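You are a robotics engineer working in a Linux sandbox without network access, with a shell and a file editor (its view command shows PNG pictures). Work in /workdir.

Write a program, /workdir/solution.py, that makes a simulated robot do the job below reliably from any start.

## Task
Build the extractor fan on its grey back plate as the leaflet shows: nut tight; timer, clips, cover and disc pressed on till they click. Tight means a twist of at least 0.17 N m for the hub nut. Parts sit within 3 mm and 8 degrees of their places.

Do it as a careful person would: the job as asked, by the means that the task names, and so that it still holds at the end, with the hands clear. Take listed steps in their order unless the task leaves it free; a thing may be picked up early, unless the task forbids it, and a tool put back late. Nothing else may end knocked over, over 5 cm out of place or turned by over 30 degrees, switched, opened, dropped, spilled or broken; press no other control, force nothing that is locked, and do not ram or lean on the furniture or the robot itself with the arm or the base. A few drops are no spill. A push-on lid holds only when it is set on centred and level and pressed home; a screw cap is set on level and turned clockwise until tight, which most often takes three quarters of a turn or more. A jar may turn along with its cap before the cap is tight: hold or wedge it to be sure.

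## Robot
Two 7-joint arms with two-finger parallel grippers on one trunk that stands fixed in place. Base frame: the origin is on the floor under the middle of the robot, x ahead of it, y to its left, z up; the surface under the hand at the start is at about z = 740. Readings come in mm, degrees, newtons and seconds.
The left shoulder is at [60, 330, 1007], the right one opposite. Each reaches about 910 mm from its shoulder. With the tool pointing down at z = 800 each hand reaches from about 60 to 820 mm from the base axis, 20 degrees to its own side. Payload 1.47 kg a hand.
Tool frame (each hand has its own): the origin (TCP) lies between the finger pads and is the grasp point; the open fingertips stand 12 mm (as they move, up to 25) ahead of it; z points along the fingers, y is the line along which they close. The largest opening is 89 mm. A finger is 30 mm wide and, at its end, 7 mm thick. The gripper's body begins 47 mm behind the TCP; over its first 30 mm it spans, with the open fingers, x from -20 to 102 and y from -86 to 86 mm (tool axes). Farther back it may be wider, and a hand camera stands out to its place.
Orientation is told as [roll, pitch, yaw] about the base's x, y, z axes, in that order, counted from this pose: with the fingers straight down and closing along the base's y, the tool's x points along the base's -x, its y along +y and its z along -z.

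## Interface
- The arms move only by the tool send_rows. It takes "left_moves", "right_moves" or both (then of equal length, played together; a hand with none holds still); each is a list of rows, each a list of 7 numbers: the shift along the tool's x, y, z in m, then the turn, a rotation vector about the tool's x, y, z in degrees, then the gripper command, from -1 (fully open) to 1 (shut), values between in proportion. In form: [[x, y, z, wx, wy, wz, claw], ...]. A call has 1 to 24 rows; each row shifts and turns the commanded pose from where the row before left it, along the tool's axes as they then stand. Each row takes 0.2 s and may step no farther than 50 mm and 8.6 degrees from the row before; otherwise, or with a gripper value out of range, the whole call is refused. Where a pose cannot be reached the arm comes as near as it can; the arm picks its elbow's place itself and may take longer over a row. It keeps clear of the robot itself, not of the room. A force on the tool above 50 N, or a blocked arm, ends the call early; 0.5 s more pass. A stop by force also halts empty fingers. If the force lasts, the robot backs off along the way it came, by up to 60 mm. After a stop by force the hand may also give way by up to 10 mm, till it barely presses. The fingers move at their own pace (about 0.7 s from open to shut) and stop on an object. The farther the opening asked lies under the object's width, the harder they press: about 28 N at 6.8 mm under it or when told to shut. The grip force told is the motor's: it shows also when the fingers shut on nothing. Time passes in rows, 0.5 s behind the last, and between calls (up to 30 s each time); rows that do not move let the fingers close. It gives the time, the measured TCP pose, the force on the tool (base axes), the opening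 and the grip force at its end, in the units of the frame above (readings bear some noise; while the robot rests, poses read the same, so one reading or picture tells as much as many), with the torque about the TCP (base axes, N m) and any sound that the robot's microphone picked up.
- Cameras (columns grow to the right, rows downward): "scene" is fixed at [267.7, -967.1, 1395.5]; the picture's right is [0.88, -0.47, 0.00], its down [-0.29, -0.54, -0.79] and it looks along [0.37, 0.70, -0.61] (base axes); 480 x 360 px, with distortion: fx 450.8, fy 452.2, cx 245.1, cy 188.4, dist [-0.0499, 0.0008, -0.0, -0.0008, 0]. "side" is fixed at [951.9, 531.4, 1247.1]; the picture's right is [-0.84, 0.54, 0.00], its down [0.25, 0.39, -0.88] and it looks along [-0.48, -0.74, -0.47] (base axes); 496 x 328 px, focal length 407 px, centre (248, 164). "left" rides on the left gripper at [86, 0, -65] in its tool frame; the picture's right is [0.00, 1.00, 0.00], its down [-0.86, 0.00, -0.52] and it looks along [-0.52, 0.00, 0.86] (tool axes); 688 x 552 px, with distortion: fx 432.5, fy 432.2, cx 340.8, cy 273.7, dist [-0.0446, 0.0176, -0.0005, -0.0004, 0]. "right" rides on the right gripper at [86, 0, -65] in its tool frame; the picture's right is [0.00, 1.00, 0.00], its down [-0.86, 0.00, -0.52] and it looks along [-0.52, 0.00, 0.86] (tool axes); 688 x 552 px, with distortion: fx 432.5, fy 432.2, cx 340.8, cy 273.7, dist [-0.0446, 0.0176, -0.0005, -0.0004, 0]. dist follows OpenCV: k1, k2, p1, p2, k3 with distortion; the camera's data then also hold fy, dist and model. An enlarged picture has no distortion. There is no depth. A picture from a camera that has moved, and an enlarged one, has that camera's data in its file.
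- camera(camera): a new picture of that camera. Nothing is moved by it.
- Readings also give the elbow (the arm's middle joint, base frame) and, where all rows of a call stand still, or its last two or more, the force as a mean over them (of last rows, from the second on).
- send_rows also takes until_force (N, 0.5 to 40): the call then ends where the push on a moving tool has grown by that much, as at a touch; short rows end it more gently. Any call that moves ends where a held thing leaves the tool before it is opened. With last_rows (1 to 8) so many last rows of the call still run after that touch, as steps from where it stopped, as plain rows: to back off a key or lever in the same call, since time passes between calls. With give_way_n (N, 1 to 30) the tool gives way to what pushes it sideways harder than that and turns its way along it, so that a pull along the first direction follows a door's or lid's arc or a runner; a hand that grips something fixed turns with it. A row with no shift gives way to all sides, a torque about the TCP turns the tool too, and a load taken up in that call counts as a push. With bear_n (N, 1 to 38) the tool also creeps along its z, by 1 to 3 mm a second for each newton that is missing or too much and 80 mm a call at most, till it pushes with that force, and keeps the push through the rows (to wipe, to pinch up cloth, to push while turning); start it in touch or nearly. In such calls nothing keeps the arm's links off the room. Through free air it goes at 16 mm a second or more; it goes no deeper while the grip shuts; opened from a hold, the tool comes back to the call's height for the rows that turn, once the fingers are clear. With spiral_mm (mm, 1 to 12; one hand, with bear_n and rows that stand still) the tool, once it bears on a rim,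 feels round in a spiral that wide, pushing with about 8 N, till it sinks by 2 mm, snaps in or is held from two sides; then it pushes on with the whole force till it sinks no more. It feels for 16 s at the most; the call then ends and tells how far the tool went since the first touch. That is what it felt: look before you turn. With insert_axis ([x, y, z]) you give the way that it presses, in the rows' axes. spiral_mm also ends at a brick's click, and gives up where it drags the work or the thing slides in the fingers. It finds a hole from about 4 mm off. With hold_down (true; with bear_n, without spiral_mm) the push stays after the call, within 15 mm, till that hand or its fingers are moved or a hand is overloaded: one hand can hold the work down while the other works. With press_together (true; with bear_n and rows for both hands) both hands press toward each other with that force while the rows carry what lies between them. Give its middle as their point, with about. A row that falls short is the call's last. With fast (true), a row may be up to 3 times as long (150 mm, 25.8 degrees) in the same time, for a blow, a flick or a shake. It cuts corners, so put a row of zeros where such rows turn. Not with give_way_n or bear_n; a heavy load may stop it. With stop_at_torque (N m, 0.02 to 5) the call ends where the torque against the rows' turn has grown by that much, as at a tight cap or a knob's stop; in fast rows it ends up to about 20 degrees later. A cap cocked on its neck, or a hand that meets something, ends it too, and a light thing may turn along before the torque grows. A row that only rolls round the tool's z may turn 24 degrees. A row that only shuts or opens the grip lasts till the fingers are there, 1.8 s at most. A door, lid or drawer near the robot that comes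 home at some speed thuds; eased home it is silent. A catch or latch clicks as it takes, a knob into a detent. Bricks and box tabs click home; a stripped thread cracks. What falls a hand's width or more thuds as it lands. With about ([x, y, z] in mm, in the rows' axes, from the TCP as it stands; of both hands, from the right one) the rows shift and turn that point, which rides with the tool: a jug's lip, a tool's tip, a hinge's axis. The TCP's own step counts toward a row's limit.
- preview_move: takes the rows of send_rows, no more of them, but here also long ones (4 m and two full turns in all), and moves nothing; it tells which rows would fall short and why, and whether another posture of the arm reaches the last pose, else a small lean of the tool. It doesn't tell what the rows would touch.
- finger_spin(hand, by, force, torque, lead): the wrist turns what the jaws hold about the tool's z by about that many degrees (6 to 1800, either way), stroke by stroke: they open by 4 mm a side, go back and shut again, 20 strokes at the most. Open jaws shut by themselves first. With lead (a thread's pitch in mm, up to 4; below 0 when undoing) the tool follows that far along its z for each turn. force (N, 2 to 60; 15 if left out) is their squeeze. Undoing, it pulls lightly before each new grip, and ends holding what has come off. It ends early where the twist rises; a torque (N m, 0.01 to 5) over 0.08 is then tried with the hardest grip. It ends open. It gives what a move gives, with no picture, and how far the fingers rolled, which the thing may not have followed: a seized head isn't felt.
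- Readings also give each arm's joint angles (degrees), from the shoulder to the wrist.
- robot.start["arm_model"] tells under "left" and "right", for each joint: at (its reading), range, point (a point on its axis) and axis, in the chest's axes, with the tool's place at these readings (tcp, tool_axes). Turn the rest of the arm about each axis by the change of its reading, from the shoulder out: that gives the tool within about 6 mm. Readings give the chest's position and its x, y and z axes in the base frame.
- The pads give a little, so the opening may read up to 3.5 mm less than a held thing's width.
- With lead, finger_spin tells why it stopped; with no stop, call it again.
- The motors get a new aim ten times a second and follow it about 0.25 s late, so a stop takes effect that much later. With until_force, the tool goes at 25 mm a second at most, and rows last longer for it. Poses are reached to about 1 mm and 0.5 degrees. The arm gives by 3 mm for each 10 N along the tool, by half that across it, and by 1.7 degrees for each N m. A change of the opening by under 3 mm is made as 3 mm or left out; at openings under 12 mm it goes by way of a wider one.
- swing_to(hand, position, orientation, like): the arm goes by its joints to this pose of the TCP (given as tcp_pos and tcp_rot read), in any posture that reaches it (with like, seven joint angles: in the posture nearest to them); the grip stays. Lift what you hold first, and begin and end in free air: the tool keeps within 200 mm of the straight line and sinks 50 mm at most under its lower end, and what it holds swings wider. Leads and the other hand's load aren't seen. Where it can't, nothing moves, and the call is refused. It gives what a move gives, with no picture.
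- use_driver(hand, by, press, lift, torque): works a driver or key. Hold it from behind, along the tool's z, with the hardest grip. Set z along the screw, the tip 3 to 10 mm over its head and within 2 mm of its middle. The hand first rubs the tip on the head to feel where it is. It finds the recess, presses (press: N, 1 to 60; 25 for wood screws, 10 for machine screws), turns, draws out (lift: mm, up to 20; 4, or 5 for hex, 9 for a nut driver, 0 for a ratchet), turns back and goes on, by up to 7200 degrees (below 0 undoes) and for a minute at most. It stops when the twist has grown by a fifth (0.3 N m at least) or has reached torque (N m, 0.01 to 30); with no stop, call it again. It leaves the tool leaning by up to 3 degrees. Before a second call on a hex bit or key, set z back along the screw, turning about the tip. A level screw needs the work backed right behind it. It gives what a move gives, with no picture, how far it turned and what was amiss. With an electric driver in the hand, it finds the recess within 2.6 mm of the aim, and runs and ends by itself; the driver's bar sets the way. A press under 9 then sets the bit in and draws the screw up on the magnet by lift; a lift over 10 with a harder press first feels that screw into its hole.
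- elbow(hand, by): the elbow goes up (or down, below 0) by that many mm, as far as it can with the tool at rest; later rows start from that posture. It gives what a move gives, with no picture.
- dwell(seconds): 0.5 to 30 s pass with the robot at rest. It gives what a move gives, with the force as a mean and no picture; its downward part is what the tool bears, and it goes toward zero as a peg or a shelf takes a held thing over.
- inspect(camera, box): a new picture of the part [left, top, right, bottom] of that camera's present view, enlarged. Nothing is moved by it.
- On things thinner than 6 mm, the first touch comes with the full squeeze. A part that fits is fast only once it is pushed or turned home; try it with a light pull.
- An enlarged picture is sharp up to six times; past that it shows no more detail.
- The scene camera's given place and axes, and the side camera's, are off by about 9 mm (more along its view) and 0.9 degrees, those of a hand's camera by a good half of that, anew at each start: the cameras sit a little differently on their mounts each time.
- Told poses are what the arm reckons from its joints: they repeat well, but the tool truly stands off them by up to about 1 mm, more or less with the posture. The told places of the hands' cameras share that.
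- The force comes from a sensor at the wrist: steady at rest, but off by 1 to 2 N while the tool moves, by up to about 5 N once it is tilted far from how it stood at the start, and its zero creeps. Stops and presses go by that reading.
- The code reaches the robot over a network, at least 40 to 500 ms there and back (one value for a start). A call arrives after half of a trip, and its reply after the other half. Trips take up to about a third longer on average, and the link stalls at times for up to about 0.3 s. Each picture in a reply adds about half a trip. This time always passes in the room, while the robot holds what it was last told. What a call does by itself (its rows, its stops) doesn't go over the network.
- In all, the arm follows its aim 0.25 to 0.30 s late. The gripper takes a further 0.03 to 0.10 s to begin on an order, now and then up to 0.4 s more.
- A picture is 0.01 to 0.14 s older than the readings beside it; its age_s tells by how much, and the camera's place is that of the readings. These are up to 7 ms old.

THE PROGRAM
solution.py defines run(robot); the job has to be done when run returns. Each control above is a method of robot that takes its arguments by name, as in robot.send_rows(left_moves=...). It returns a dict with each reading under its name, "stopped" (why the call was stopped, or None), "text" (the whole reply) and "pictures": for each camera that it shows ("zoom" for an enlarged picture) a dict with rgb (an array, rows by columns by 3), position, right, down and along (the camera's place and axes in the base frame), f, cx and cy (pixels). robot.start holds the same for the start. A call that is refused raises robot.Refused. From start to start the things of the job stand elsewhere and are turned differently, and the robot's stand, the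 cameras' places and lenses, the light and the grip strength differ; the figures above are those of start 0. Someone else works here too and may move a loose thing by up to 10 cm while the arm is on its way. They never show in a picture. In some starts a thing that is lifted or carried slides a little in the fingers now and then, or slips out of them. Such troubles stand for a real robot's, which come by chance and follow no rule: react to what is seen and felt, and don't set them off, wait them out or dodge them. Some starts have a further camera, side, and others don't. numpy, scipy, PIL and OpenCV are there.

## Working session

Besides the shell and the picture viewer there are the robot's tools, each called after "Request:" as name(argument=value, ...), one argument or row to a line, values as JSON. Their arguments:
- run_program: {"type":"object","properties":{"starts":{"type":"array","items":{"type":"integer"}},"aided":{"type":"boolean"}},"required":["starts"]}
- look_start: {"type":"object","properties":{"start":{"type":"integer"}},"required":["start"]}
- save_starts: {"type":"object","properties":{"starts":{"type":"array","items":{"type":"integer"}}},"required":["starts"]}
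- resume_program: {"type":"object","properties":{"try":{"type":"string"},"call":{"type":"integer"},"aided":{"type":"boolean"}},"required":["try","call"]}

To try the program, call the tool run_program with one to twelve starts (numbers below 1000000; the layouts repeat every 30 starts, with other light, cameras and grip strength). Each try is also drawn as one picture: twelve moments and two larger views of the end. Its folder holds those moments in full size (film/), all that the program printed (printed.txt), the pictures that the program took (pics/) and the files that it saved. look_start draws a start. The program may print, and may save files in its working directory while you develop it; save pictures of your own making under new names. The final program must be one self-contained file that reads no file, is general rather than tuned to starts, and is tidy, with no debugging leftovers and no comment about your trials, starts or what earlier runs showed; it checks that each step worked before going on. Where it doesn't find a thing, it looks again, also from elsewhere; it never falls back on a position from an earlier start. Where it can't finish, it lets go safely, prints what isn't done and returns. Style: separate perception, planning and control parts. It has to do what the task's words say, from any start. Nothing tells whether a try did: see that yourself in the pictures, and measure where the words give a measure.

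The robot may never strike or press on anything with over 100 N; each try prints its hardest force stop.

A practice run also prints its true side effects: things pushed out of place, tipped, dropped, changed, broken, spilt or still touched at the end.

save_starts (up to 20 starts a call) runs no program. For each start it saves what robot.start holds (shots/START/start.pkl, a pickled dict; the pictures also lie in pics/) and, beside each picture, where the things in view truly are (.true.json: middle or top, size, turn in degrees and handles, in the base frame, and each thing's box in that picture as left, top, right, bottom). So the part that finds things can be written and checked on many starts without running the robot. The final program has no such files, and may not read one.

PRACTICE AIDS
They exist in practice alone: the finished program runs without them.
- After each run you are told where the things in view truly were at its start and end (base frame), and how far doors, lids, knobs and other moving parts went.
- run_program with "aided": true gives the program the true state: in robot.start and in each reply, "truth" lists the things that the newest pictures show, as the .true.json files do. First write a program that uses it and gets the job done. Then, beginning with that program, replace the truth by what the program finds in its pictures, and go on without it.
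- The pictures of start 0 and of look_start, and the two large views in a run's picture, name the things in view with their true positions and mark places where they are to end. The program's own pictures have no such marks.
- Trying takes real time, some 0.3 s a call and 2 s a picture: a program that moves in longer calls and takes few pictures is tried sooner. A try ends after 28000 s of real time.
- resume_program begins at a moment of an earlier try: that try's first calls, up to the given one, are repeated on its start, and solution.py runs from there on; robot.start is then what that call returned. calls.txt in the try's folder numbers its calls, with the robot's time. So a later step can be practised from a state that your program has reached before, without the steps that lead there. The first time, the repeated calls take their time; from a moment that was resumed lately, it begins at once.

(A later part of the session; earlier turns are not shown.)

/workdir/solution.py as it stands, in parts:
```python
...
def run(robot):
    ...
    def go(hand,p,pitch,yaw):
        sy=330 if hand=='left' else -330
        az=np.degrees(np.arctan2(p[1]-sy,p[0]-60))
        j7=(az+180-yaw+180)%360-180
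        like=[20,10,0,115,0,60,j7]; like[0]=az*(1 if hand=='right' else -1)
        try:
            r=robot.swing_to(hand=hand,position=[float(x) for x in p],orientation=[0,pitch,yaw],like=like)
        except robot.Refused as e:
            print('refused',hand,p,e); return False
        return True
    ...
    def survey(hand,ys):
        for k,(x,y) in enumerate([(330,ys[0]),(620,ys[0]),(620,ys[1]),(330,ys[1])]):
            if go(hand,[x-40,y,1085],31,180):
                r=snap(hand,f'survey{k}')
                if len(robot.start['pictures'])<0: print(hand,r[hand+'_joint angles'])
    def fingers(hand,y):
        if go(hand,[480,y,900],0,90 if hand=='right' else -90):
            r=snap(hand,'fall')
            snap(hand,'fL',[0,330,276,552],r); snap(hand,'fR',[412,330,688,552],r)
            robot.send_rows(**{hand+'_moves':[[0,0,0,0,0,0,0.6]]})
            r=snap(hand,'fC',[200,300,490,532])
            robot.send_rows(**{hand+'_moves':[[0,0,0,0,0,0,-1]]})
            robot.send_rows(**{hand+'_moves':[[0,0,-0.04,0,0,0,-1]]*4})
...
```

View /workdir/pics/m1.png

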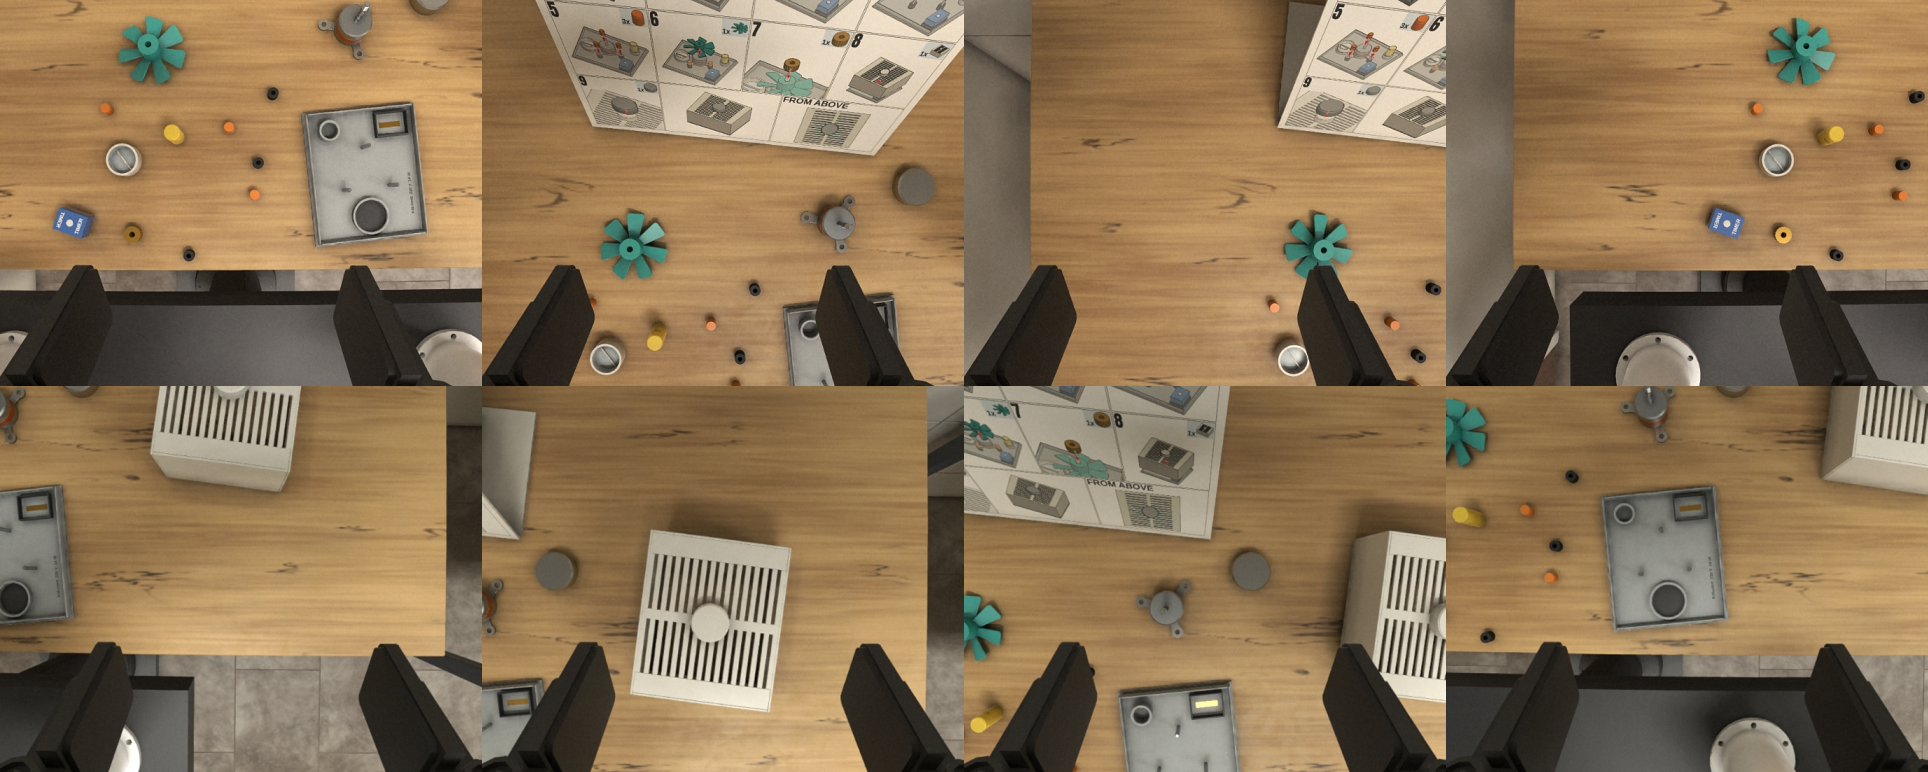

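View /workdir/pics/m.png

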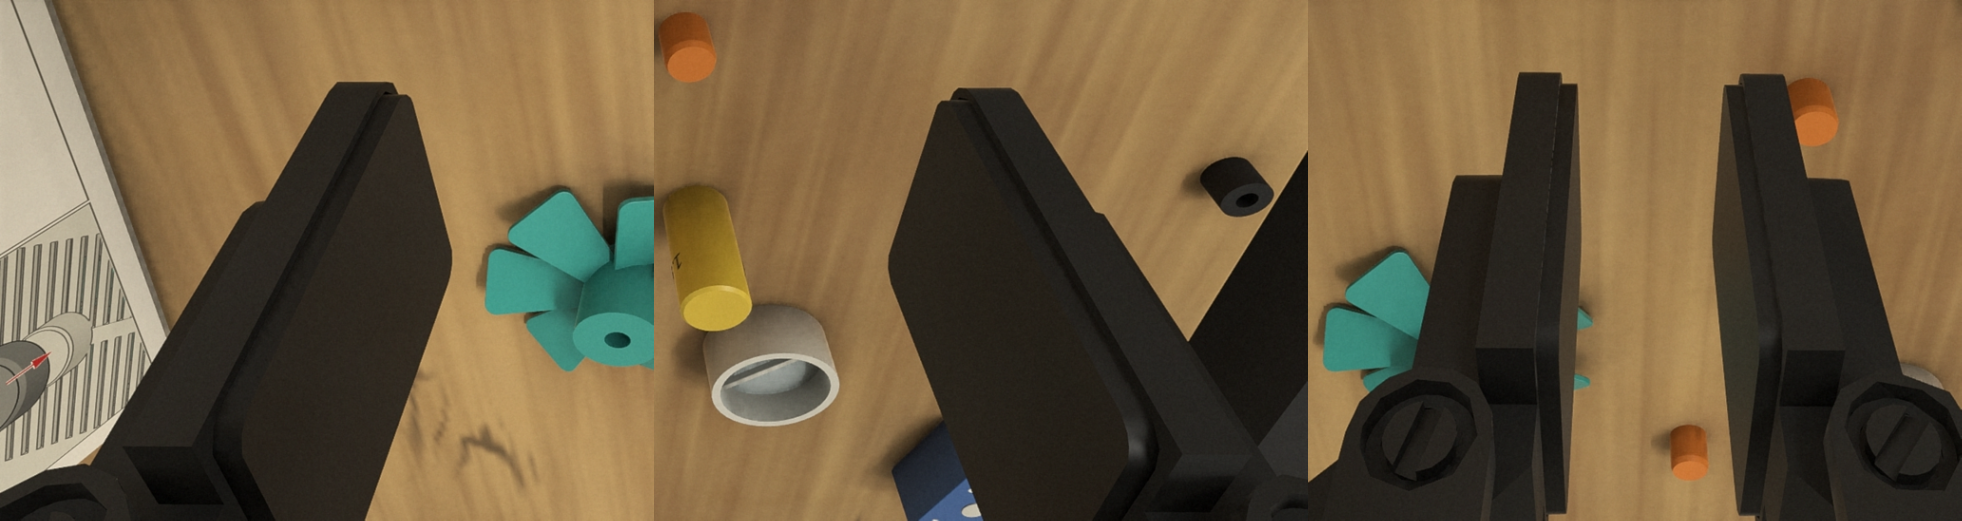

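```bash
cd /workdir; python3 - <<'E'
s=open('solution.py').read()
s=s.replace("like=[20,10,0,115,0,60,j7]; like[0]=az*(1 if hand=='right' else -1)","sg=1 if hand=='right' else -1; like=[az*sg,-10,0,125,0,55,j7*sg]")
s=s.replace("                if len(robot.start['pictures'])<0: print(hand,r[hand+'_joint angles'])\n","")
s=s.replace("            robot.send_rows(**{hand+'_moves':[[0,0,0,0,0,0,0.6]]})","            robot.send_rows(**{hand+'_moves':[[0,0,0,0,0,0,0.5]]})")
open('solution.py','w').write(s)
E
```

```text
(no output)
```

Request:
run_program(
  starts=[3,6,10,12,18,27,28],
  aided=true,
)

```text
start 3: the program ran to its end; ended at 78 s after 64 calls; force stops 0; side effects: none; picture: runs/012_start3/film.png
truly, at the start (base frame, mm): fan back plate middle [567.0, -260.0, 755.0], turned 10.0 degrees; motor mount middle [289.0, 65.0, 745.0], turned -95.0 degrees; motor mount middle [365.0, -145.0, 745.0], turned -149.0 degrees; motor mount middle [308.0, 101.0, 745.0], turned 127.0 degrees; fan motor middle [554.0, -59.0, 773.0], turned -65.0 degrees; impeller middle [662.0, 69.0, 753.0], turned -179.0 degrees; draught shutter middle [404.0, 112.0, 750.0], turned 86.0 degrees; capacitor middle [466.0, 243.0, 760.0], turned -166.0 degrees; push clip middle [455.0, -121.0, 747.0], turned -27.0 degrees; push clip middle [372.0, 59.0, 747.0], turned 73.0 degrees; push clip middle [306.0, -306.0, 747.0], turned 7.0 degrees; hub nut middle [407.0, -303.0, 746.0], turned 44.0 degrees; timer module middle [428.0, 18.0, 752.0], turned 100.0 degrees; grille cover middle [553.0, -507.0, 791.0], turned -97.0 degrees; trim disc middle [379.0, -368.0, 749.0], turned -86.0 degrees; leaflet middle [795.0, -343.0, 873.0], turned -89.0 degrees
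truly, at the end (base frame, mm): fan back plate middle [567.0, -260.0, 755.0], turned 10.0 degrees; motor mount middle [289.0, 65.0, 745.0], turned -95.0 degrees; motor mount middle [365.0, -145.0, 745.0], turned -149.0 degrees; motor mount middle [308.0, 101.0, 745.0], turned 127.0 degrees; fan motor middle [554.0, -59.0, 773.0], turned -65.0 degrees; impeller middle [662.0, 69.0, 753.0], turned -179.0 degrees; draught shutter middle [404.0, 112.0, 750.0], turned 86.0 degrees; capacitor middle [466.0, 243.0, 760.0], turned -166.0 degrees; push clip middle [455.0, -121.0, 747.0], turned -27.0 degrees; push clip middle [372.0, 59.0, 747.0], turned 73.0 degrees; push clip middle [306.0, -306.0, 747.0], turned 7.0 degrees; hub nut middle [407.0, -303.0, 746.0], turned 44.0 degrees; timer module middle [428.0, 18.0, 752.0], turned 100.0 degrees; grille cover middle [553.0, -507.0, 791.0], turned -97.0 degrees; trim disc middle [379.0, -368.0, 749.0], turned -86.0 degrees; leaflet middle [795.0, -343.0, 873.0], turned -89.0 degrees

start 6: the program ran to its end; ended at 78 s after 64 calls; force stops 0; side effects: none; picture: runs/012_start6/film.png
truly, at the start (base frame, mm): fan back plate middle [451.0, -246.0, 755.0], turned -89.0 degrees; motor mount middle [603.0, -139.0, 745.0], turned 115.0 degrees; motor mount middle [474.0, -86.0, 745.0], turned 148.0 degrees; motor mount middle [295.0, -25.0, 745.0], turned -81.0 degrees; fan motor middle [624.0, -240.0, 773.0], turned 142.0 degrees; impeller middle [561.0, -8.0, 753.0], turned -77.0 degrees; draught shutter middle [406.0, -89.0, 750.0], turned -28.0 degrees; capacitor middle [570.0, 91.0, 760.0], turned -6.0 degrees; push clip middle [415.0, 20.0, 747.0], turned 165.0 degrees; push clip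 middle [330.0, -294.0, 747.0], turned 3.0 degrees; push clip middle [331.0, -182.0, 747.0], turned -53.0 degrees; hub nut middle [286.0, 150.0, 746.0], turned -145.0 degrees; timer module middle [402.0, 232.0, 752.0], turned 63.0 degrees; grille cover middle [523.0, -494.0, 791.0], turned 50.0 degrees; trim disc middle [296.0, -425.0, 749.0], turned 113.0 degrees
truly, at the end (base frame, mm): fan back plate middle [451.0, -246.0, 755.0], turned -89.0 degrees; motor mount middle [603.0, -139.0, 745.0], turned 115.0 degrees; motor mount middle [474.0, -86.0, 745.0], turned 148.0 degrees; motor mount middle [295.0, -25.0, 745.0], turned -81.0 degrees; fan motor middle [624.0, -240.0, 773.0], turned 142.0 degrees; impeller middle [561.0, -8.0, 753.0], turned -77.0 degrees; draught shutter middle [406.0, -89.0, 750.0], turned -28.0 degrees; capacitor middle [570.0, 91.0, 760.0], turned -6.0 degrees; push clip middle [415.0, 20.0, 747.0], turned 165.0 degrees; push clip middle [330.0, -294.0, 747.0], turned 3.0 degrees; push clip middle [331.0, -182.0, 747.0], turned -53.0 degrees; hub nut middle [286.0, 150.0, 746.0], turned -145.0 degrees; timer module middle [402.0, 232.0, 752.0], turned 63.0 degrees; grille cover middle [523.0, -494.0, 791.0], turned 50.0 degrees; trim disc middle [296.0, -425.0, 749.0], turned 113.0 degrees; leaflet middle [795.0, -280.0, 873.0], turned -91.0 degrees

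start 10: the program ran to its end; ended at 75 s after 64 calls; force stops 0; side effects: none; picture: runs/012_start10/film.png
truly, at the start (base frame, mm): fan back plate middle [368.0, -175.0, 755.0], turned 179.0 degrees; motor mount middle [440.0, -368.0, 745.0], turned 31.0 degrees; motor mount middle [696.0, 26.0, 745.0], turned -52.0 degrees; motor mount middle [308.0, 88.0, 745.0], turned 88.0 degrees; fan motor middle [462.0, 61.0, 773.0], turned 124.0 degrees; impeller middle [681.0, 179.0, 753.0], turned -101.0 degrees; draught shutter middle [530.0, 231.0, 750.0], turned -164.0 degrees; capacitor middle [573.0, -101.0, 760.0], turned 144.0 degrees; push clip middle [399.0, -20.0, 747.0], turned 78.0 degrees; push clip middle [627.0, -31.0, 747.0], turned 175.0 degrees; push clip middle [378.0, 107.0, 747.0], turned 62.0 degrees; hub nut middle [553.0, -20.0, 746.0], turned 145.0 degrees; timer module middle [540.0, 161.0, 752.0], turned 52.0 degrees; grille cover middle [596.0, -282.0, 791.0], turned 7.0 degrees; trim disc middle [345.0, -405.0, 749.0], turned -180.0 degrees
truly, at the end (base frame, mm): fan back plate middle [368.0, -175.0, 755.0], turned 179.0 degrees; motor mount middle [440.0, -368.0, 745.0], turned 31.0 degrees; motor mount middle [696.0, 26.0, 745.0], turned -52.0 degrees; motor mount middle [308.0, 88.0, 745.0], turned 88.0 degrees; fan motor middle [462.0, 61.0, 773.0], turned 124.0 degrees; impeller middle [681.0, 179.0, 753.0], turned -101.0 degrees; draught shutter middle [530.0, 231.0, 750.0], turned -164.0 degrees; capacitor middle [573.0, -101.0, 760.0], turned 144.0 degrees; push clip middle [399.0, -20.0, 747.0], turned 78.0 degrees; push clip middle [627.0, -31.0, 747.0], turned 175.0 degrees; push clip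 middle [378.0, 107.0, 747.0], turned 62.0 degrees; hub nut middle [553.0, -20.0, 746.0], turned 145.0 degrees; timer module middle [540.0, 161.0, 752.0], turned 52.0 degrees; grille cover middle [596.0, -282.0, 791.0], turned 7.0 degrees; trim disc middle [345.0, -405.0, 749.0], turned -180.0 degrees

start 12: the program ran to its end; ended at 106 s after 64 calls; force stops 0; side effects: none; picture: runs/012_start12/film.png
truly, at the start (base frame, mm): fan back plate middle [526.0, -236.0, 755.0], turned 41.0 degrees; motor mount middle [488.0, 252.0, 745.0], turned 5.0 degrees; motor mount middle [512.0, -69.0, 745.0], turned 23.0 degrees; motor mount middle [390.0, 117.0, 745.0], turned -118.0 degrees; fan motor middle [622.0, 45.0, 773.0], turned 65.0 degrees; impeller middle [492.0, 143.0, 753.0], turned -171.0 degrees; draught shutter middle [384.0, -44.0, 750.0], turned 161.0 degrees; capacitor middle [360.0, 315.0, 760.0], turned 156.0 degrees; push clip middle [310.0, -40.0, 747.0], turned -93.0 degrees; push clip middle [621.0, 139.0, 747.0], turned -2.0 degrees; push clip middle [349.0, 80.0, 747.0], turned -127.0 degrees; hub nut middle [344.0, 26.0, 746.0], turned -150.0 degrees; timer module middle [296.0, 161.0, 752.0], turned 66.0 degrees; grille cover middle [518.0, -553.0, 791.0], turned -37.0 degrees; trim disc middle [295.0, -403.0, 749.0], turned 103.0 degrees; leaflet middle [813.0, -227.0, 873.0], turned -92.0 degrees
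truly, at the end (base frame, mm): fan back plate middle [526.0, -236.0, 755.0], turned 41.0 degrees; motor mount middle [488.0, 252.0, 745.0], turned 5.0 degrees; motor mount middle [512.0, -69.0, 745.0], turned 23.0 degrees; motor mount middle [390.0, 117.0, 745.0], turned -118.0 degrees; fan motor middle [622.0, 45.0, 773.0], turned 65.0 degrees; impeller middle [492.0, 143.0, 753.0], turned -171.0 degrees; draught shutter middle [384.0, -44.0, 750.0], turned 161.0 degrees; capacitor middle [360.0, 315.0, 760.0], turned 156.0 degrees; push clip middle [310.0, -40.0, 747.0], turned -93.0 degrees; push clip middle [621.0, 139.0, 747.0], turned -2.0 degrees; push clip middle [349.0, 80.0, 747.0], turned -127.0 degrees; hub nut middle [344.0, 26.0, 746.0], turned -150.0 degrees; timer module middle [296.0, 161.0, 752.0], turned 66.0 degrees; grille cover middle [518.0, -553.0, 791.0], turned -37.0 degrees; trim disc middle [295.0, -403.0, 749.0], turned 103.0 degrees; leaflet middle [813.0, -227.0, 873.0], turned -92.0 degrees

start 18: the program ran to its end; ended at 104 s after 64 calls; force stops 0; side effects: none; picture: runs/012_start18/film.png
truly, at the start (base frame, mm): fan back plate middle [577.0, -185.0, 755.0], turned 153.0 degrees; motor mount middle [423.0, -159.0, 745.0], turned -87.0 degrees; motor mount middle [728.0, 164.0, 745.0], turned -6.0 degrees; motor mount middle [531.0, 36.0, 745.0], turned 72.0 degrees; fan motor middle [618.0, 9.0, 773.0], turned -132.0 degrees; impeller middle [506.0, 204.0, 753.0], turned -107.0 degrees; draught shutter middle [397.0, 87.0, 750.0], turned -46.0 degrees; capacitor middle [388.0, 266.0, 760.0], turned -36.0 degrees; push clip middle [403.0, 146.0, 747.0], turned -55.0 degrees; push clip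 middle [677.0, 212.0, 747.0], turned -48.0 degrees; push clip middle [348.0, 316.0, 747.0], turned -104.0 degrees; hub nut middle [463.0, 31.0, 746.0], turned 92.0 degrees; timer module middle [363.0, -40.0, 752.0], turned 95.0 degrees; grille cover middle [593.0, -514.0, 791.0], turned 155.0 degrees; trim disc middle [360.0, -136.0, 749.0], turned 108.0 degrees
truly, at the end (base frame, mm): fan back plate middle [577.0, -185.0, 755.0], turned 153.0 degrees; motor mount middle [423.0, -159.0, 745.0], turned -87.0 degrees; motor mount middle [728.0, 164.0, 745.0], turned -6.0 degrees; motor mount middle [531.0, 36.0, 745.0], turned 72.0 degrees; fan motor middle [618.0, 9.0, 773.0], turned -132.0 degrees; impeller middle [506.0, 204.0, 753.0], turned -107.0 degrees; draught shutter middle [397.0, 87.0, 750.0], turned -46.0 degrees; capacitor middle [388.0, 266.0, 760.0], turned -36.0 degrees; push clip middle [403.0, 146.0, 747.0], turned -55.0 degrees; push clip middle [677.0, 212.0, 747.0], turned -48.0 degrees; push clip middle [348.0, 316.0, 747.0], turned -104.0 degrees; hub nut middle [463.0, 31.0, 746.0], turned 92.0 degrees; timer module middle [363.0, -40.0, 752.0], turned 95.0 degrees; grille cover middle [593.0, -514.0, 791.0], turned 155.0 degrees; trim disc middle [360.0, -136.0, 749.0], turned 108.0 degrees; leaflet middle [909.0, -121.0, 873.0], turned -94.0 degrees

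start 27: the program ran to its end; ended at 96 s after 62 calls; force stops 0; side effects: none; picture: runs/012_start27/film.png
truly, at the start (base frame, mm): fan back plate middle [634.0, -164.0, 755.0], turned -91.0 degrees; motor mount middle [737.0, 68.0, 745.0], turned 7.0 degrees; motor mount middle [752.0, -95.0, 745.0], turned 73.0 degrees; motor mount middle [480.0, -285.0, 745.0], turned 57.0 degrees; fan motor middle [472.0, -69.0, 773.0], turned -59.0 degrees; impeller middle [627.0, 329.0, 753.0], turned 7.0 degrees; draught shutter middle [461.0, 270.0, 750.0], turned 144.0 degrees; capacitor middle [683.0, 131.0, 760.0], turned -154.0 degrees; push clip middle [815.0, 24.0, 747.0], turned 18.0 degrees; push clip middle [711.0, -12.0, 747.0], turned 109.0 degrees; push clip middle [515.0, 179.0, 747.0], turned -164.0 degrees; hub nut middle [513.0, 56.0, 746.0], turned -142.0 degrees; timer module middle [626.0, 30.0, 752.0], turned -32.0 degrees; grille cover middle [685.0, -460.0, 791.0], turned -164.0 degrees; trim disc middle [779.0, -293.0, 749.0], turned 27.0 degrees
truly, at the end (base frame, mm): fan back plate middle [634.0, -164.0, 755.0], turned -91.0 degrees; motor mount middle [737.0, 68.0, 745.0], turned 7.0 degrees; motor mount middle [752.0, -95.0, 745.0], turned 73.0 degrees; motor mount middle [480.0, -285.0, 745.0], turned 57.0 degrees; fan motor middle [472.0, -69.0, 773.0], turned -59.0 degrees; impeller middle [627.0, 329.0, 753.0], turned 7.0 degrees; draught shutter middle [461.0, 270.0, 750.0], turned 144.0 degrees; capacitor middle [683.0, 131.0, 760.0], turned -154.0 degrees; push clip middle [815.0, 24.0, 747.0], turned 18.0 degrees; push clip middle [711.0, -12.0, 747.0], turned 109.0 degrees; push clip middle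 [515.0, 179.0, 747.0], turned -164.0 degrees; hub nut middle [513.0, 56.0, 746.0], turned -142.0 degrees; timer module middle [626.0, 30.0, 752.0], turned -32.0 degrees; grille cover middle [685.0, -460.0, 791.0], turned -164.0 degrees; trim disc middle [779.0, -293.0, 749.0], turned 27.0 degrees; leaflet middle [968.0, -158.0, 873.0], turned -85.0 degrees
refused right [694.39949272 -59.38500986 954.73591365] it found no way there; nothing moved

start 28: the program ran to its end; ended at 80 s after 64 calls; force stops 0; side effects: none; picture: runs/012_start28/film.png
truly, at the start (base frame, mm): fan back plate middle [468.0, -346.0, 755.0], turned -68.0 degrees; motor mount middle [327.0, -350.0, 745.0], turned -65.0 degrees; motor mount middle [308.0, -71.0, 745.0], turned 72.0 degrees; motor mount middle [286.0, -388.0, 745.0], turned 128.0 degrees; fan motor middle [672.0, -18.0, 773.0], turned -6.0 degrees; impeller middle [539.0, -53.0, 753.0], turned -2.0 degrees; draught shutter middle [448.0, -158.0, 750.0], turned 47.0 degrees; capacitor middle [387.0, 77.0, 760.0], turned 57.0 degrees; push clip middle [670.0, -306.0, 747.0], turned -83.0 degrees; push clip middle [315.0, -216.0, 747.0], turned -137.0 degrees; push clip middle [460.0, 16.0, 747.0], turned -70.0 degrees; hub nut middle [293.0, -140.0, 746.0], turned -44.0 degrees; timer module middle [252.0, -16.0, 752.0], turned -56.0 degrees; grille cover middle [543.0, -627.0, 791.0], turned 45.0 degrees; trim disc middle [297.0, -622.0, 749.0], turned -9.0 degrees
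truly, at the end (base frame, mm): fan back plate middle [468.0, -346.0, 755.0], turned -68.0 degrees; motor mount middle [327.0, -350.0, 745.0], turned -65.0 degrees; motor mount middle [308.0, -71.0, 745.0], turned 72.0 degrees; motor mount middle [286.0, -388.0, 745.0], turned 128.0 degrees; fan motor middle [672.0, -18.0, 773.0], turned -6.0 degrees; impeller middle [539.0, -53.0, 753.0], turned -2.0 degrees; draught shutter middle [448.0, -158.0, 750.0], turned 47.0 degrees; capacitor middle [387.0, 77.0, 760.0], turned 57.0 degrees; push clip middle [670.0, -306.0, 747.0], turned -83.0 degrees; push clip middle [315.0, -216.0, 747.0], turned -137.0 degrees; push clip middle [460.0, 16.0, 747.0], turned -70.0 degrees; hub nut middle [293.0, -140.0, 746.0], turned -44.0 degrees; timer module middle [252.0, -16.0, 752.0], turned -56.0 degrees; grille cover middle [543.0, -627.0, 791.0], turned 45.0 degrees; trim disc middle [297.0, -622.0, 749.0], turned -9.0 degrees; leaflet middle [817.0, -304.0, 873.0], turned -90.0 degrees
```

```bash
cd /workdir; ls -la . dev runs; cat solution.py; cat dev/meas.py
```

```text
.:
total 40
drwxr-xr-x  7 agent agent 4096 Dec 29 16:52 .
drwxr-xr-x 22 root  root  4096 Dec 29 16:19 ..
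drwxr-xr-x  2 agent agent 4096 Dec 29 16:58 dev
-rw-r--r--  1 agent agent  756 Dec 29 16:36 mont.py
drwxr-xr-x  2 agent agent 4096 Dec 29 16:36 pics
drwxr-xr-x 19 agent agent 4096 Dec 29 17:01 runs
drwxr-xr-x 32 agent agent 4096 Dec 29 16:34 shots
-rw-r--r--  1 agent agent 2296 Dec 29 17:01 solution.py
drwxr-xr-x  3 agent agent 4096 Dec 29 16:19 start0
-rw-r--r--  1 agent agent  884 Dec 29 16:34 tr.py

dev:
total 52
drwxr-xr-x 2 agent agent 4096 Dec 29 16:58 .
drwxr-xr-x 7 agent agent 4096 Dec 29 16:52 ..
-rw-r--r-- 1 agent agent 1275 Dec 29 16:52 m0.py
-rw-r--r-- 1 agent agent 2298 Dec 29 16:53 m1.py
-rw-r--r-- 1 agent agent 1176 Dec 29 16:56 m2.py
-rw-r--r-- 1 agent agent 1860 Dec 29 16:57 m3.py
-rw-r--r-- 1 agent agent 4213 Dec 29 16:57 m4.py
-rw-r--r-- 1 agent agent  750 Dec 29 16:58 m5.py
-rw-r--r-- 1 agent agent 6118 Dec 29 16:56 meas.py
-rw-r--r-- 1 agent agent 3767 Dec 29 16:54 plate.par
-rw-r--r-- 1 agent agent 2314 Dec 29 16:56 plate2.par

runs:
total 76
drwxr-xr-x 19 agent agent 4096 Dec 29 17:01 .
drwxr-xr-x  7 agent agent 4096 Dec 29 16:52 ..
drwxr-xr-x  4 agent agent 4096 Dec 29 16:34 003_start0
drwxr-xr-x  4 agent agent 4096 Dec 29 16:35 004_start0
drwxr-xr-x  4 agent agent 4096 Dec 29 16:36 005_start0
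drwxr-xr-x  4 agent agent 4096 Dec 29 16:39 006_start0
drwxr-xr-x  4 agent agent 4096 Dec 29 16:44 007_start0
drwxr-xr-x  4 agent agent 4096 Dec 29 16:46 008_start0
drwxr-xr-x  4 agent agent 4096 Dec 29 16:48 009_start0
drwxr-xr-x  4 agent agent 4096 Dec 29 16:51 010_start0
drwxr-xr-x  4 agent agent 4096 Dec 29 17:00 011_start0
drwxr-xr-x  4 agent agent 4096 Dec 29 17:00 011_start1
drwxr-xr-x  4 agent agent 4096 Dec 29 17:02 012_start10
drwxr-xr-x  4 agent agent 4096 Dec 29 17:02 012_start12
drwxr-xr-x  4 agent agent 4096 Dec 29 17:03 012_start18
drwxr-xr-x  4 agent agent 4096 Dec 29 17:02 012_start27
drwxr-xr-x  4 agent agent 4096 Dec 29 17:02 012_start28
drwxr-xr-x  4 agent agent 4096 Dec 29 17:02 012_start3
drwxr-xr-x  4 agent agent 4096 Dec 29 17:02 012_start6
import numpy as np, cv2, pickle
from scipy.spatial.transform import Rotation as Rot
R0=np.diag([-1.,1,-1])
CAM=np.array([86.,0,-65]); AL=np.array([-0.516,0,0.8566])
def run(robot):
    out=[]
    def go(hand,p,pitch,yaw):
        sy=330 if hand=='left' else -330
        az=np.degrees(np.arctan2(p[1]-sy,p[0]-60))
        j7=(az+180-yaw+180)%360-180
        sg=1 if hand=='right' else -1; like=[az*sg,-10,0,125,0,55,j7*sg]
        try:
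            r=robot.swing_to(hand=hand,position=[float(x) for x in p],orientation=[0,pitch,yaw],like=like)
        except robot.Refused as e:
            print('refused',hand,p,e); return False
        return True
    def snap(hand,name,box=None,r=None):
        r=r or robot.dwell(seconds=0.5)
        c=robot.camera(camera=hand)['pictures'][hand] if box is None else robot.inspect(camera=hand,box=box)['pictures']['zoom']
        out.append((name,hand,r,c)); return r
    def survey(hand,ys):
        for k,(x,y) in enumerate([(330,ys[0]),(620,ys[0]),(620,ys[1]),(330,ys[1])]):
            if go(hand,[x-40,y,1085],31,180):
                r=snap(hand,f'survey{k}')
    def fingers(hand,y):
        if go(hand,[480,y,900],0,90 if hand=='right' else -90):
            r=snap(hand,'fall')
            snap(hand,'fL',[0,330,276,552],r); snap(hand,'fR',[412,330,688,552],r)
            robot.send_rows(**{hand+'_moves':[[0,0,0,0,0,0,0.5]]})
            r=snap(hand,'fC',[200,300,490,532])
            robot.send_rows(**{hand+'_moves':[[0,0,0,0,0,0,-1]]})
            robot.send_rows(**{hand+'_moves':[[0,0,-0.04,0,0,0,-1]]*4})
    def plate(hand):
        P=np.array([t['centre'] for t in robot.start['truth'] if t['name']=='fan back plate'][0])
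        for k,(pitch,yaw,d) in enumerate([(0,60,330),(31,180,300),(0,120,300),(-10,240,330),(31,180,420),(0,300,330)]):
            R=Rot.from_euler('xyz',[0,pitch,yaw],degrees=True).as_matrix()@R0
            if go(hand,P-R@(CAM+AL*d),pitch,yaw):
                h=150*432/d*0.9; snap(hand,f'plate{k}',[int(341-h*1.25),int(274-h),int(341+h*1.25),int(274+h)])
    go('right',[350,-420,1080],0,180)
    survey('left',(0,300)); fingers('left',200)
    go('left',[330,380,1100],0,180)
    survey('right',(-540,-230)); fingers('right',-100); plate('right')
    pickle.dump((out,robot.start['truth']),open('o.pkl','wb'))
"""Dev tool: fit parameterised edge models to many pictures."""
import numpy as np, cv2, pickle
from scipy.spatial.transform import Rotation as Rot
from scipy.optimize import least_squares
np.set_printoptions(suppress=True,precision=2,linewidth=200)
def nudge(v):
    T=np.eye(4); T[:3,:3]=Rot.from_rotvec(np.radians(v[3:])).as_matrix(); T[:3,3]=v[:3]; return T
def ap(T,P): return P@T[:3,:3].T+T[:3,3]
inv=np.linalg.inv
MOUNT=np.eye(4); MOUNT[:3,:3]=np.array([[0,1,0],[-0.856,0,-0.517],[-0.517,0,0.856]]).T; MOUNT[:3,:3]=Rot.from_matrix(MOUNT[:3,:3]).as_matrix(); MOUNT[:3,3]=[86.4,0,-64.8]
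class View:
    def __init__(s,p,name=''):
        s.name=name; s.rgb=p['rgb']; s.f=p['f']; s.c=np.array([p['cx'],p['cy']])
        if p.get('dist') is not None:
            K=np.array([[p['f'],0,p['cx']],[0,p['fy'],p['cy']],[0,0,1]]); K2=K.copy(); K2[1,1]=p['f']
            m=cv2.initUndistortRectifyMap(K,np.array(p['dist'],float),None,K2,s.rgb.shape[1::-1],cv2.CV_32FC1)
            s.rgb=cv2.remap(s.rgb,m[0],m[1],cv2.INTER_CUBIC,borderMode=cv2.BORDER_REPLICATE)
        s.told=np.eye(4); s.told[:3,:3]=Rot.from_matrix(np.array([p['right'],p['down'],p['along']]).T).as_matrix(); s.told[:3,3]=p['position']
        s.im=cv2.GaussianBlur(np.sqrt(s.rgb.astype(np.float32)+4)*16,(0,0),1.0)
    def proj(s,Pc): return Pc[:,:2]/Pc[:,2:]*s.f+s.c
def samples(E,eye):
    P=[];D=[];I=[]
    for k,e in enumerate(E):
        if e[0]=='c':
            _,x,y,r,z=e[:5]; a=np.linspace(0,2*np.pi,48,endpoint=False)
            P.append(np.c_[x+r*np.cos(a),y+r*np.sin(a),z+0*a]); D.append(np.c_[-np.sin(a),np.cos(a),0*a])
        elif e[0]=='l':
            a,b=np.array(e[1],float),np.array(e[2],float); t=np.linspace(.08,.92,20)[:,None]
            P.append(a+(b-a)*t); D.append((b-a)/np.linalg.norm(b-a)+0*t)
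        else:
            _,x,y,r,z0,z1=e; d=eye[:2]-[x,y]; L=np.linalg.norm(d); a0=np.arctan2(d[1],d[0]); da=np.arccos(min(r/L,1))
            a=np.repeat([a0-da,a0+da],8); z=np.tile(np.linspace(z0+.1*(z1-z0),z1-.1*(z1-z0),8),2)
            P.append(np.c_[x+r*np.cos(a),y+r*np.sin(a),z]); D.append(np.tile([0,0,1.],(16,1)))
        I.append(np.full(len(P[-1]),k))
    return np.vstack(P),np.vstack(D),np.concatenate(I)
def visible(P,eye,S):
    d=eye-P; d/=np.linalg.norm(d,axis=1)[:,None]
    t=np.r_[np.geomspace(0.6,8,10),np.arange(9,120,1.5)]
    Q=P[:,None]+d[:,None]*t[None,:,None]; hid=np.zeros(Q.shape[:2],bool); m=0.12
    for s in S:
        z=(Q[...,2]>s[-2]+m)&(Q[...,2]<s[-1]-m)
        if s[0]=='r':
            r=np.hypot(Q[...,0]-s[1],Q[...,1]-s[2]); hid|=z&(r>s[3]+(m if s[3] else -1))&(r<s[4]-m)
        else: hid|=z&(Q[...,0]>s[1]+m)&(Q[...,0]<s[2]-m)&(Q[...,1]>s[3]+m)&(Q[...,1]<s[4]-m)
    return ~hid.any(1)
def search(v,uv,n,R):
    o=np.arange(-R-1,R+2,dtype=np.float32); t=np.c_[-n[:,1],n[:,0]]
    prof=0
    for k in(-1.5,0,1.5):
        q=(uv[:,None]+n[:,None]*o[None,:,None]+t[:,None]*k).astype(np.float32)
        prof=prof+cv2.remap(v.im,q[...,0],q[...,1],cv2.INTER_LINEAR,borderMode=cv2.BORDER_REPLICATE)/3
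    g=np.linalg.norm(prof[:,2:]-prof[:,:-2],axis=2)/2; o=o[1:-1]
    pk=np.zeros_like(g); pk[:,1:-1]=np.where((g[:,1:-1]>=g[:,2:])&(g[:,1:-1]>g[:,:-2]),g[:,1:-1],0)
    j=np.clip(np.argmax(np.sqrt(pk)*np.exp(-(o/R)**2*1.5),1),1,len(o)-2); i=np.arange(len(uv))
    a,b,c=g[i,j-1],g[i,j],g[i,j+1]
    return o[j]+np.clip(0.5*(a-c)/np.minimum(a-2*b+c,-1e-6),-1,1),pk[i,j]
def match(v,T,E,S,mm,thr=1.5):
    eye=inv(T)[:3,3]; P,D,I=samples(E,eye); Pc=ap(T,P); uv=v.proj(Pc); d=v.proj(ap(T,P+D*.1))-uv; L=np.linalg.norm(d,axis=1); d/=L[:,None]+1e-9
    h,w=v.im.shape[:2]
    ok=(uv[:,0]>6)&(uv[:,1]>6)&(uv[:,0]<w-6)&(uv[:,1]<h-6)&(Pc[:,2]>20)&(L>0.02*v.f/Pc[:,2]); idx=np.nonzero(ok)[0]
    idx=idx[visible(P[idx],eye,S)]
    if not len(idx): return idx,np.zeros((0,2)),np.zeros((0,2)),idx,uv[idx]
    n=np.c_[-d[idx,1],d[idx,0]]; R=max(2,int(mm*v.f/np.median(Pc[idx,2])+.5))
    off,st=search(v,uv[idx],n,R); k=st>thr
    return idx[k],(uv[idx]+n*off[:,None])[k],n[k],I[idx][k],uv[idx]
def solve(views,model,par,free,cam,spans,prior={},thr=1.5,verbose=True,own=None):
    """cam(par,v)-> camera-from-object; model(par)->(edges,solids); prior: key->(mean,sigma)"""
    for mm in spans:
        E,S=model(par); M=[match(v,cam(par,v),E,S,mm,thr) for v in views]
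        R=[];J=[]
        alt=[dict(par,**{k:par[k]+0.01}) for k in free]; Es=[model(p)[0] for p in alt]
        for v,(idx,q,n,I,_) in zip(views,M):
            if not len(idx): continue
            T=cam(par,v); P0=samples(E,inv(T)[:3,3])[0][idx]; Z=ap(T,P0)[:,2]/v.f
            f=lambda T,P:((v.proj(ap(T,P))-q)*n).sum(1)*Z
            r=f(T,P0); j=np.zeros((len(r),len(free)))
            for i,k in enumerate(free):
                if own and k[0]=='n' and k[1:-1]!=own(v): continue
                T2=cam(alt[i],v); j[:,i]=(f(T2,P0 if Es[i]==E else samples(Es[i],inv(T2)[:3,3])[0][idx])-r)/0.01
            R.append(r); J.append(j)
        R=np.concatenate(R); J=np.vstack(J); x=np.array([par[k] for k in free],float)
        mu=np.array([prior.get(k,(x[i],))[0] for i,k in enumerate(free)]); W=np.array([1/prior[k][1]**2 if k in prior else 0.01 for k in free])
        d=np.zeros(len(free)); sc=max(0.08,mm/4)
        for it in range(10):
            w=1/(1+((R+J@d)/sc)**2)/0.3**2
            d=-np.linalg.solve(J.T@(J*w[:,None])+np.diag(W),J.T@(w*R)+W*(x-mu))
        par.update(zip(free,map(float,x+d)))
        if verbose: print(mm,len(R),'med',np.median(np.abs(R+J@d)).round(3),end='; ',flush=True)
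    return M
def rep(par,keys): print('\n'+' '.join(f'{k}={par[k]:.2f}' for k in keys))
def draw(v,m):
    im=v.rgb[...,::-1].copy()
    for u in m[4]: cv2.circle(im,(int(u[0]*16),int(u[1]*16)),24,(0,0,255),-1,cv2.LINE_AA,4)
    for u in m[1]: cv2.circle(im,(int(u[0]*16),int(u[1]*16)),14,(0,255,0),-1,cv2.LINE_AA,4)
    return im
def rect(x,y,a,b,z): 
    c=[(x-a,y-b,z),(x+a,y-b,z),(x+a,y+b,z),(x-a,y+b,z)]; return [('l',c[i],c[(i+1)%4]) for i in range(4)]
def walls(x,y,a,b,t,z0,z1): return [('b',x-a,x-a+t,y-b,y+b,z0,z1),('b',x+a-t,x+a,y-b,y+b,z0,z1),('b',x-a,x+a,y-b,y-b+t,z0,z1),('b',x-a,x+a,y+b-t,y+b,z0,z1)]
```

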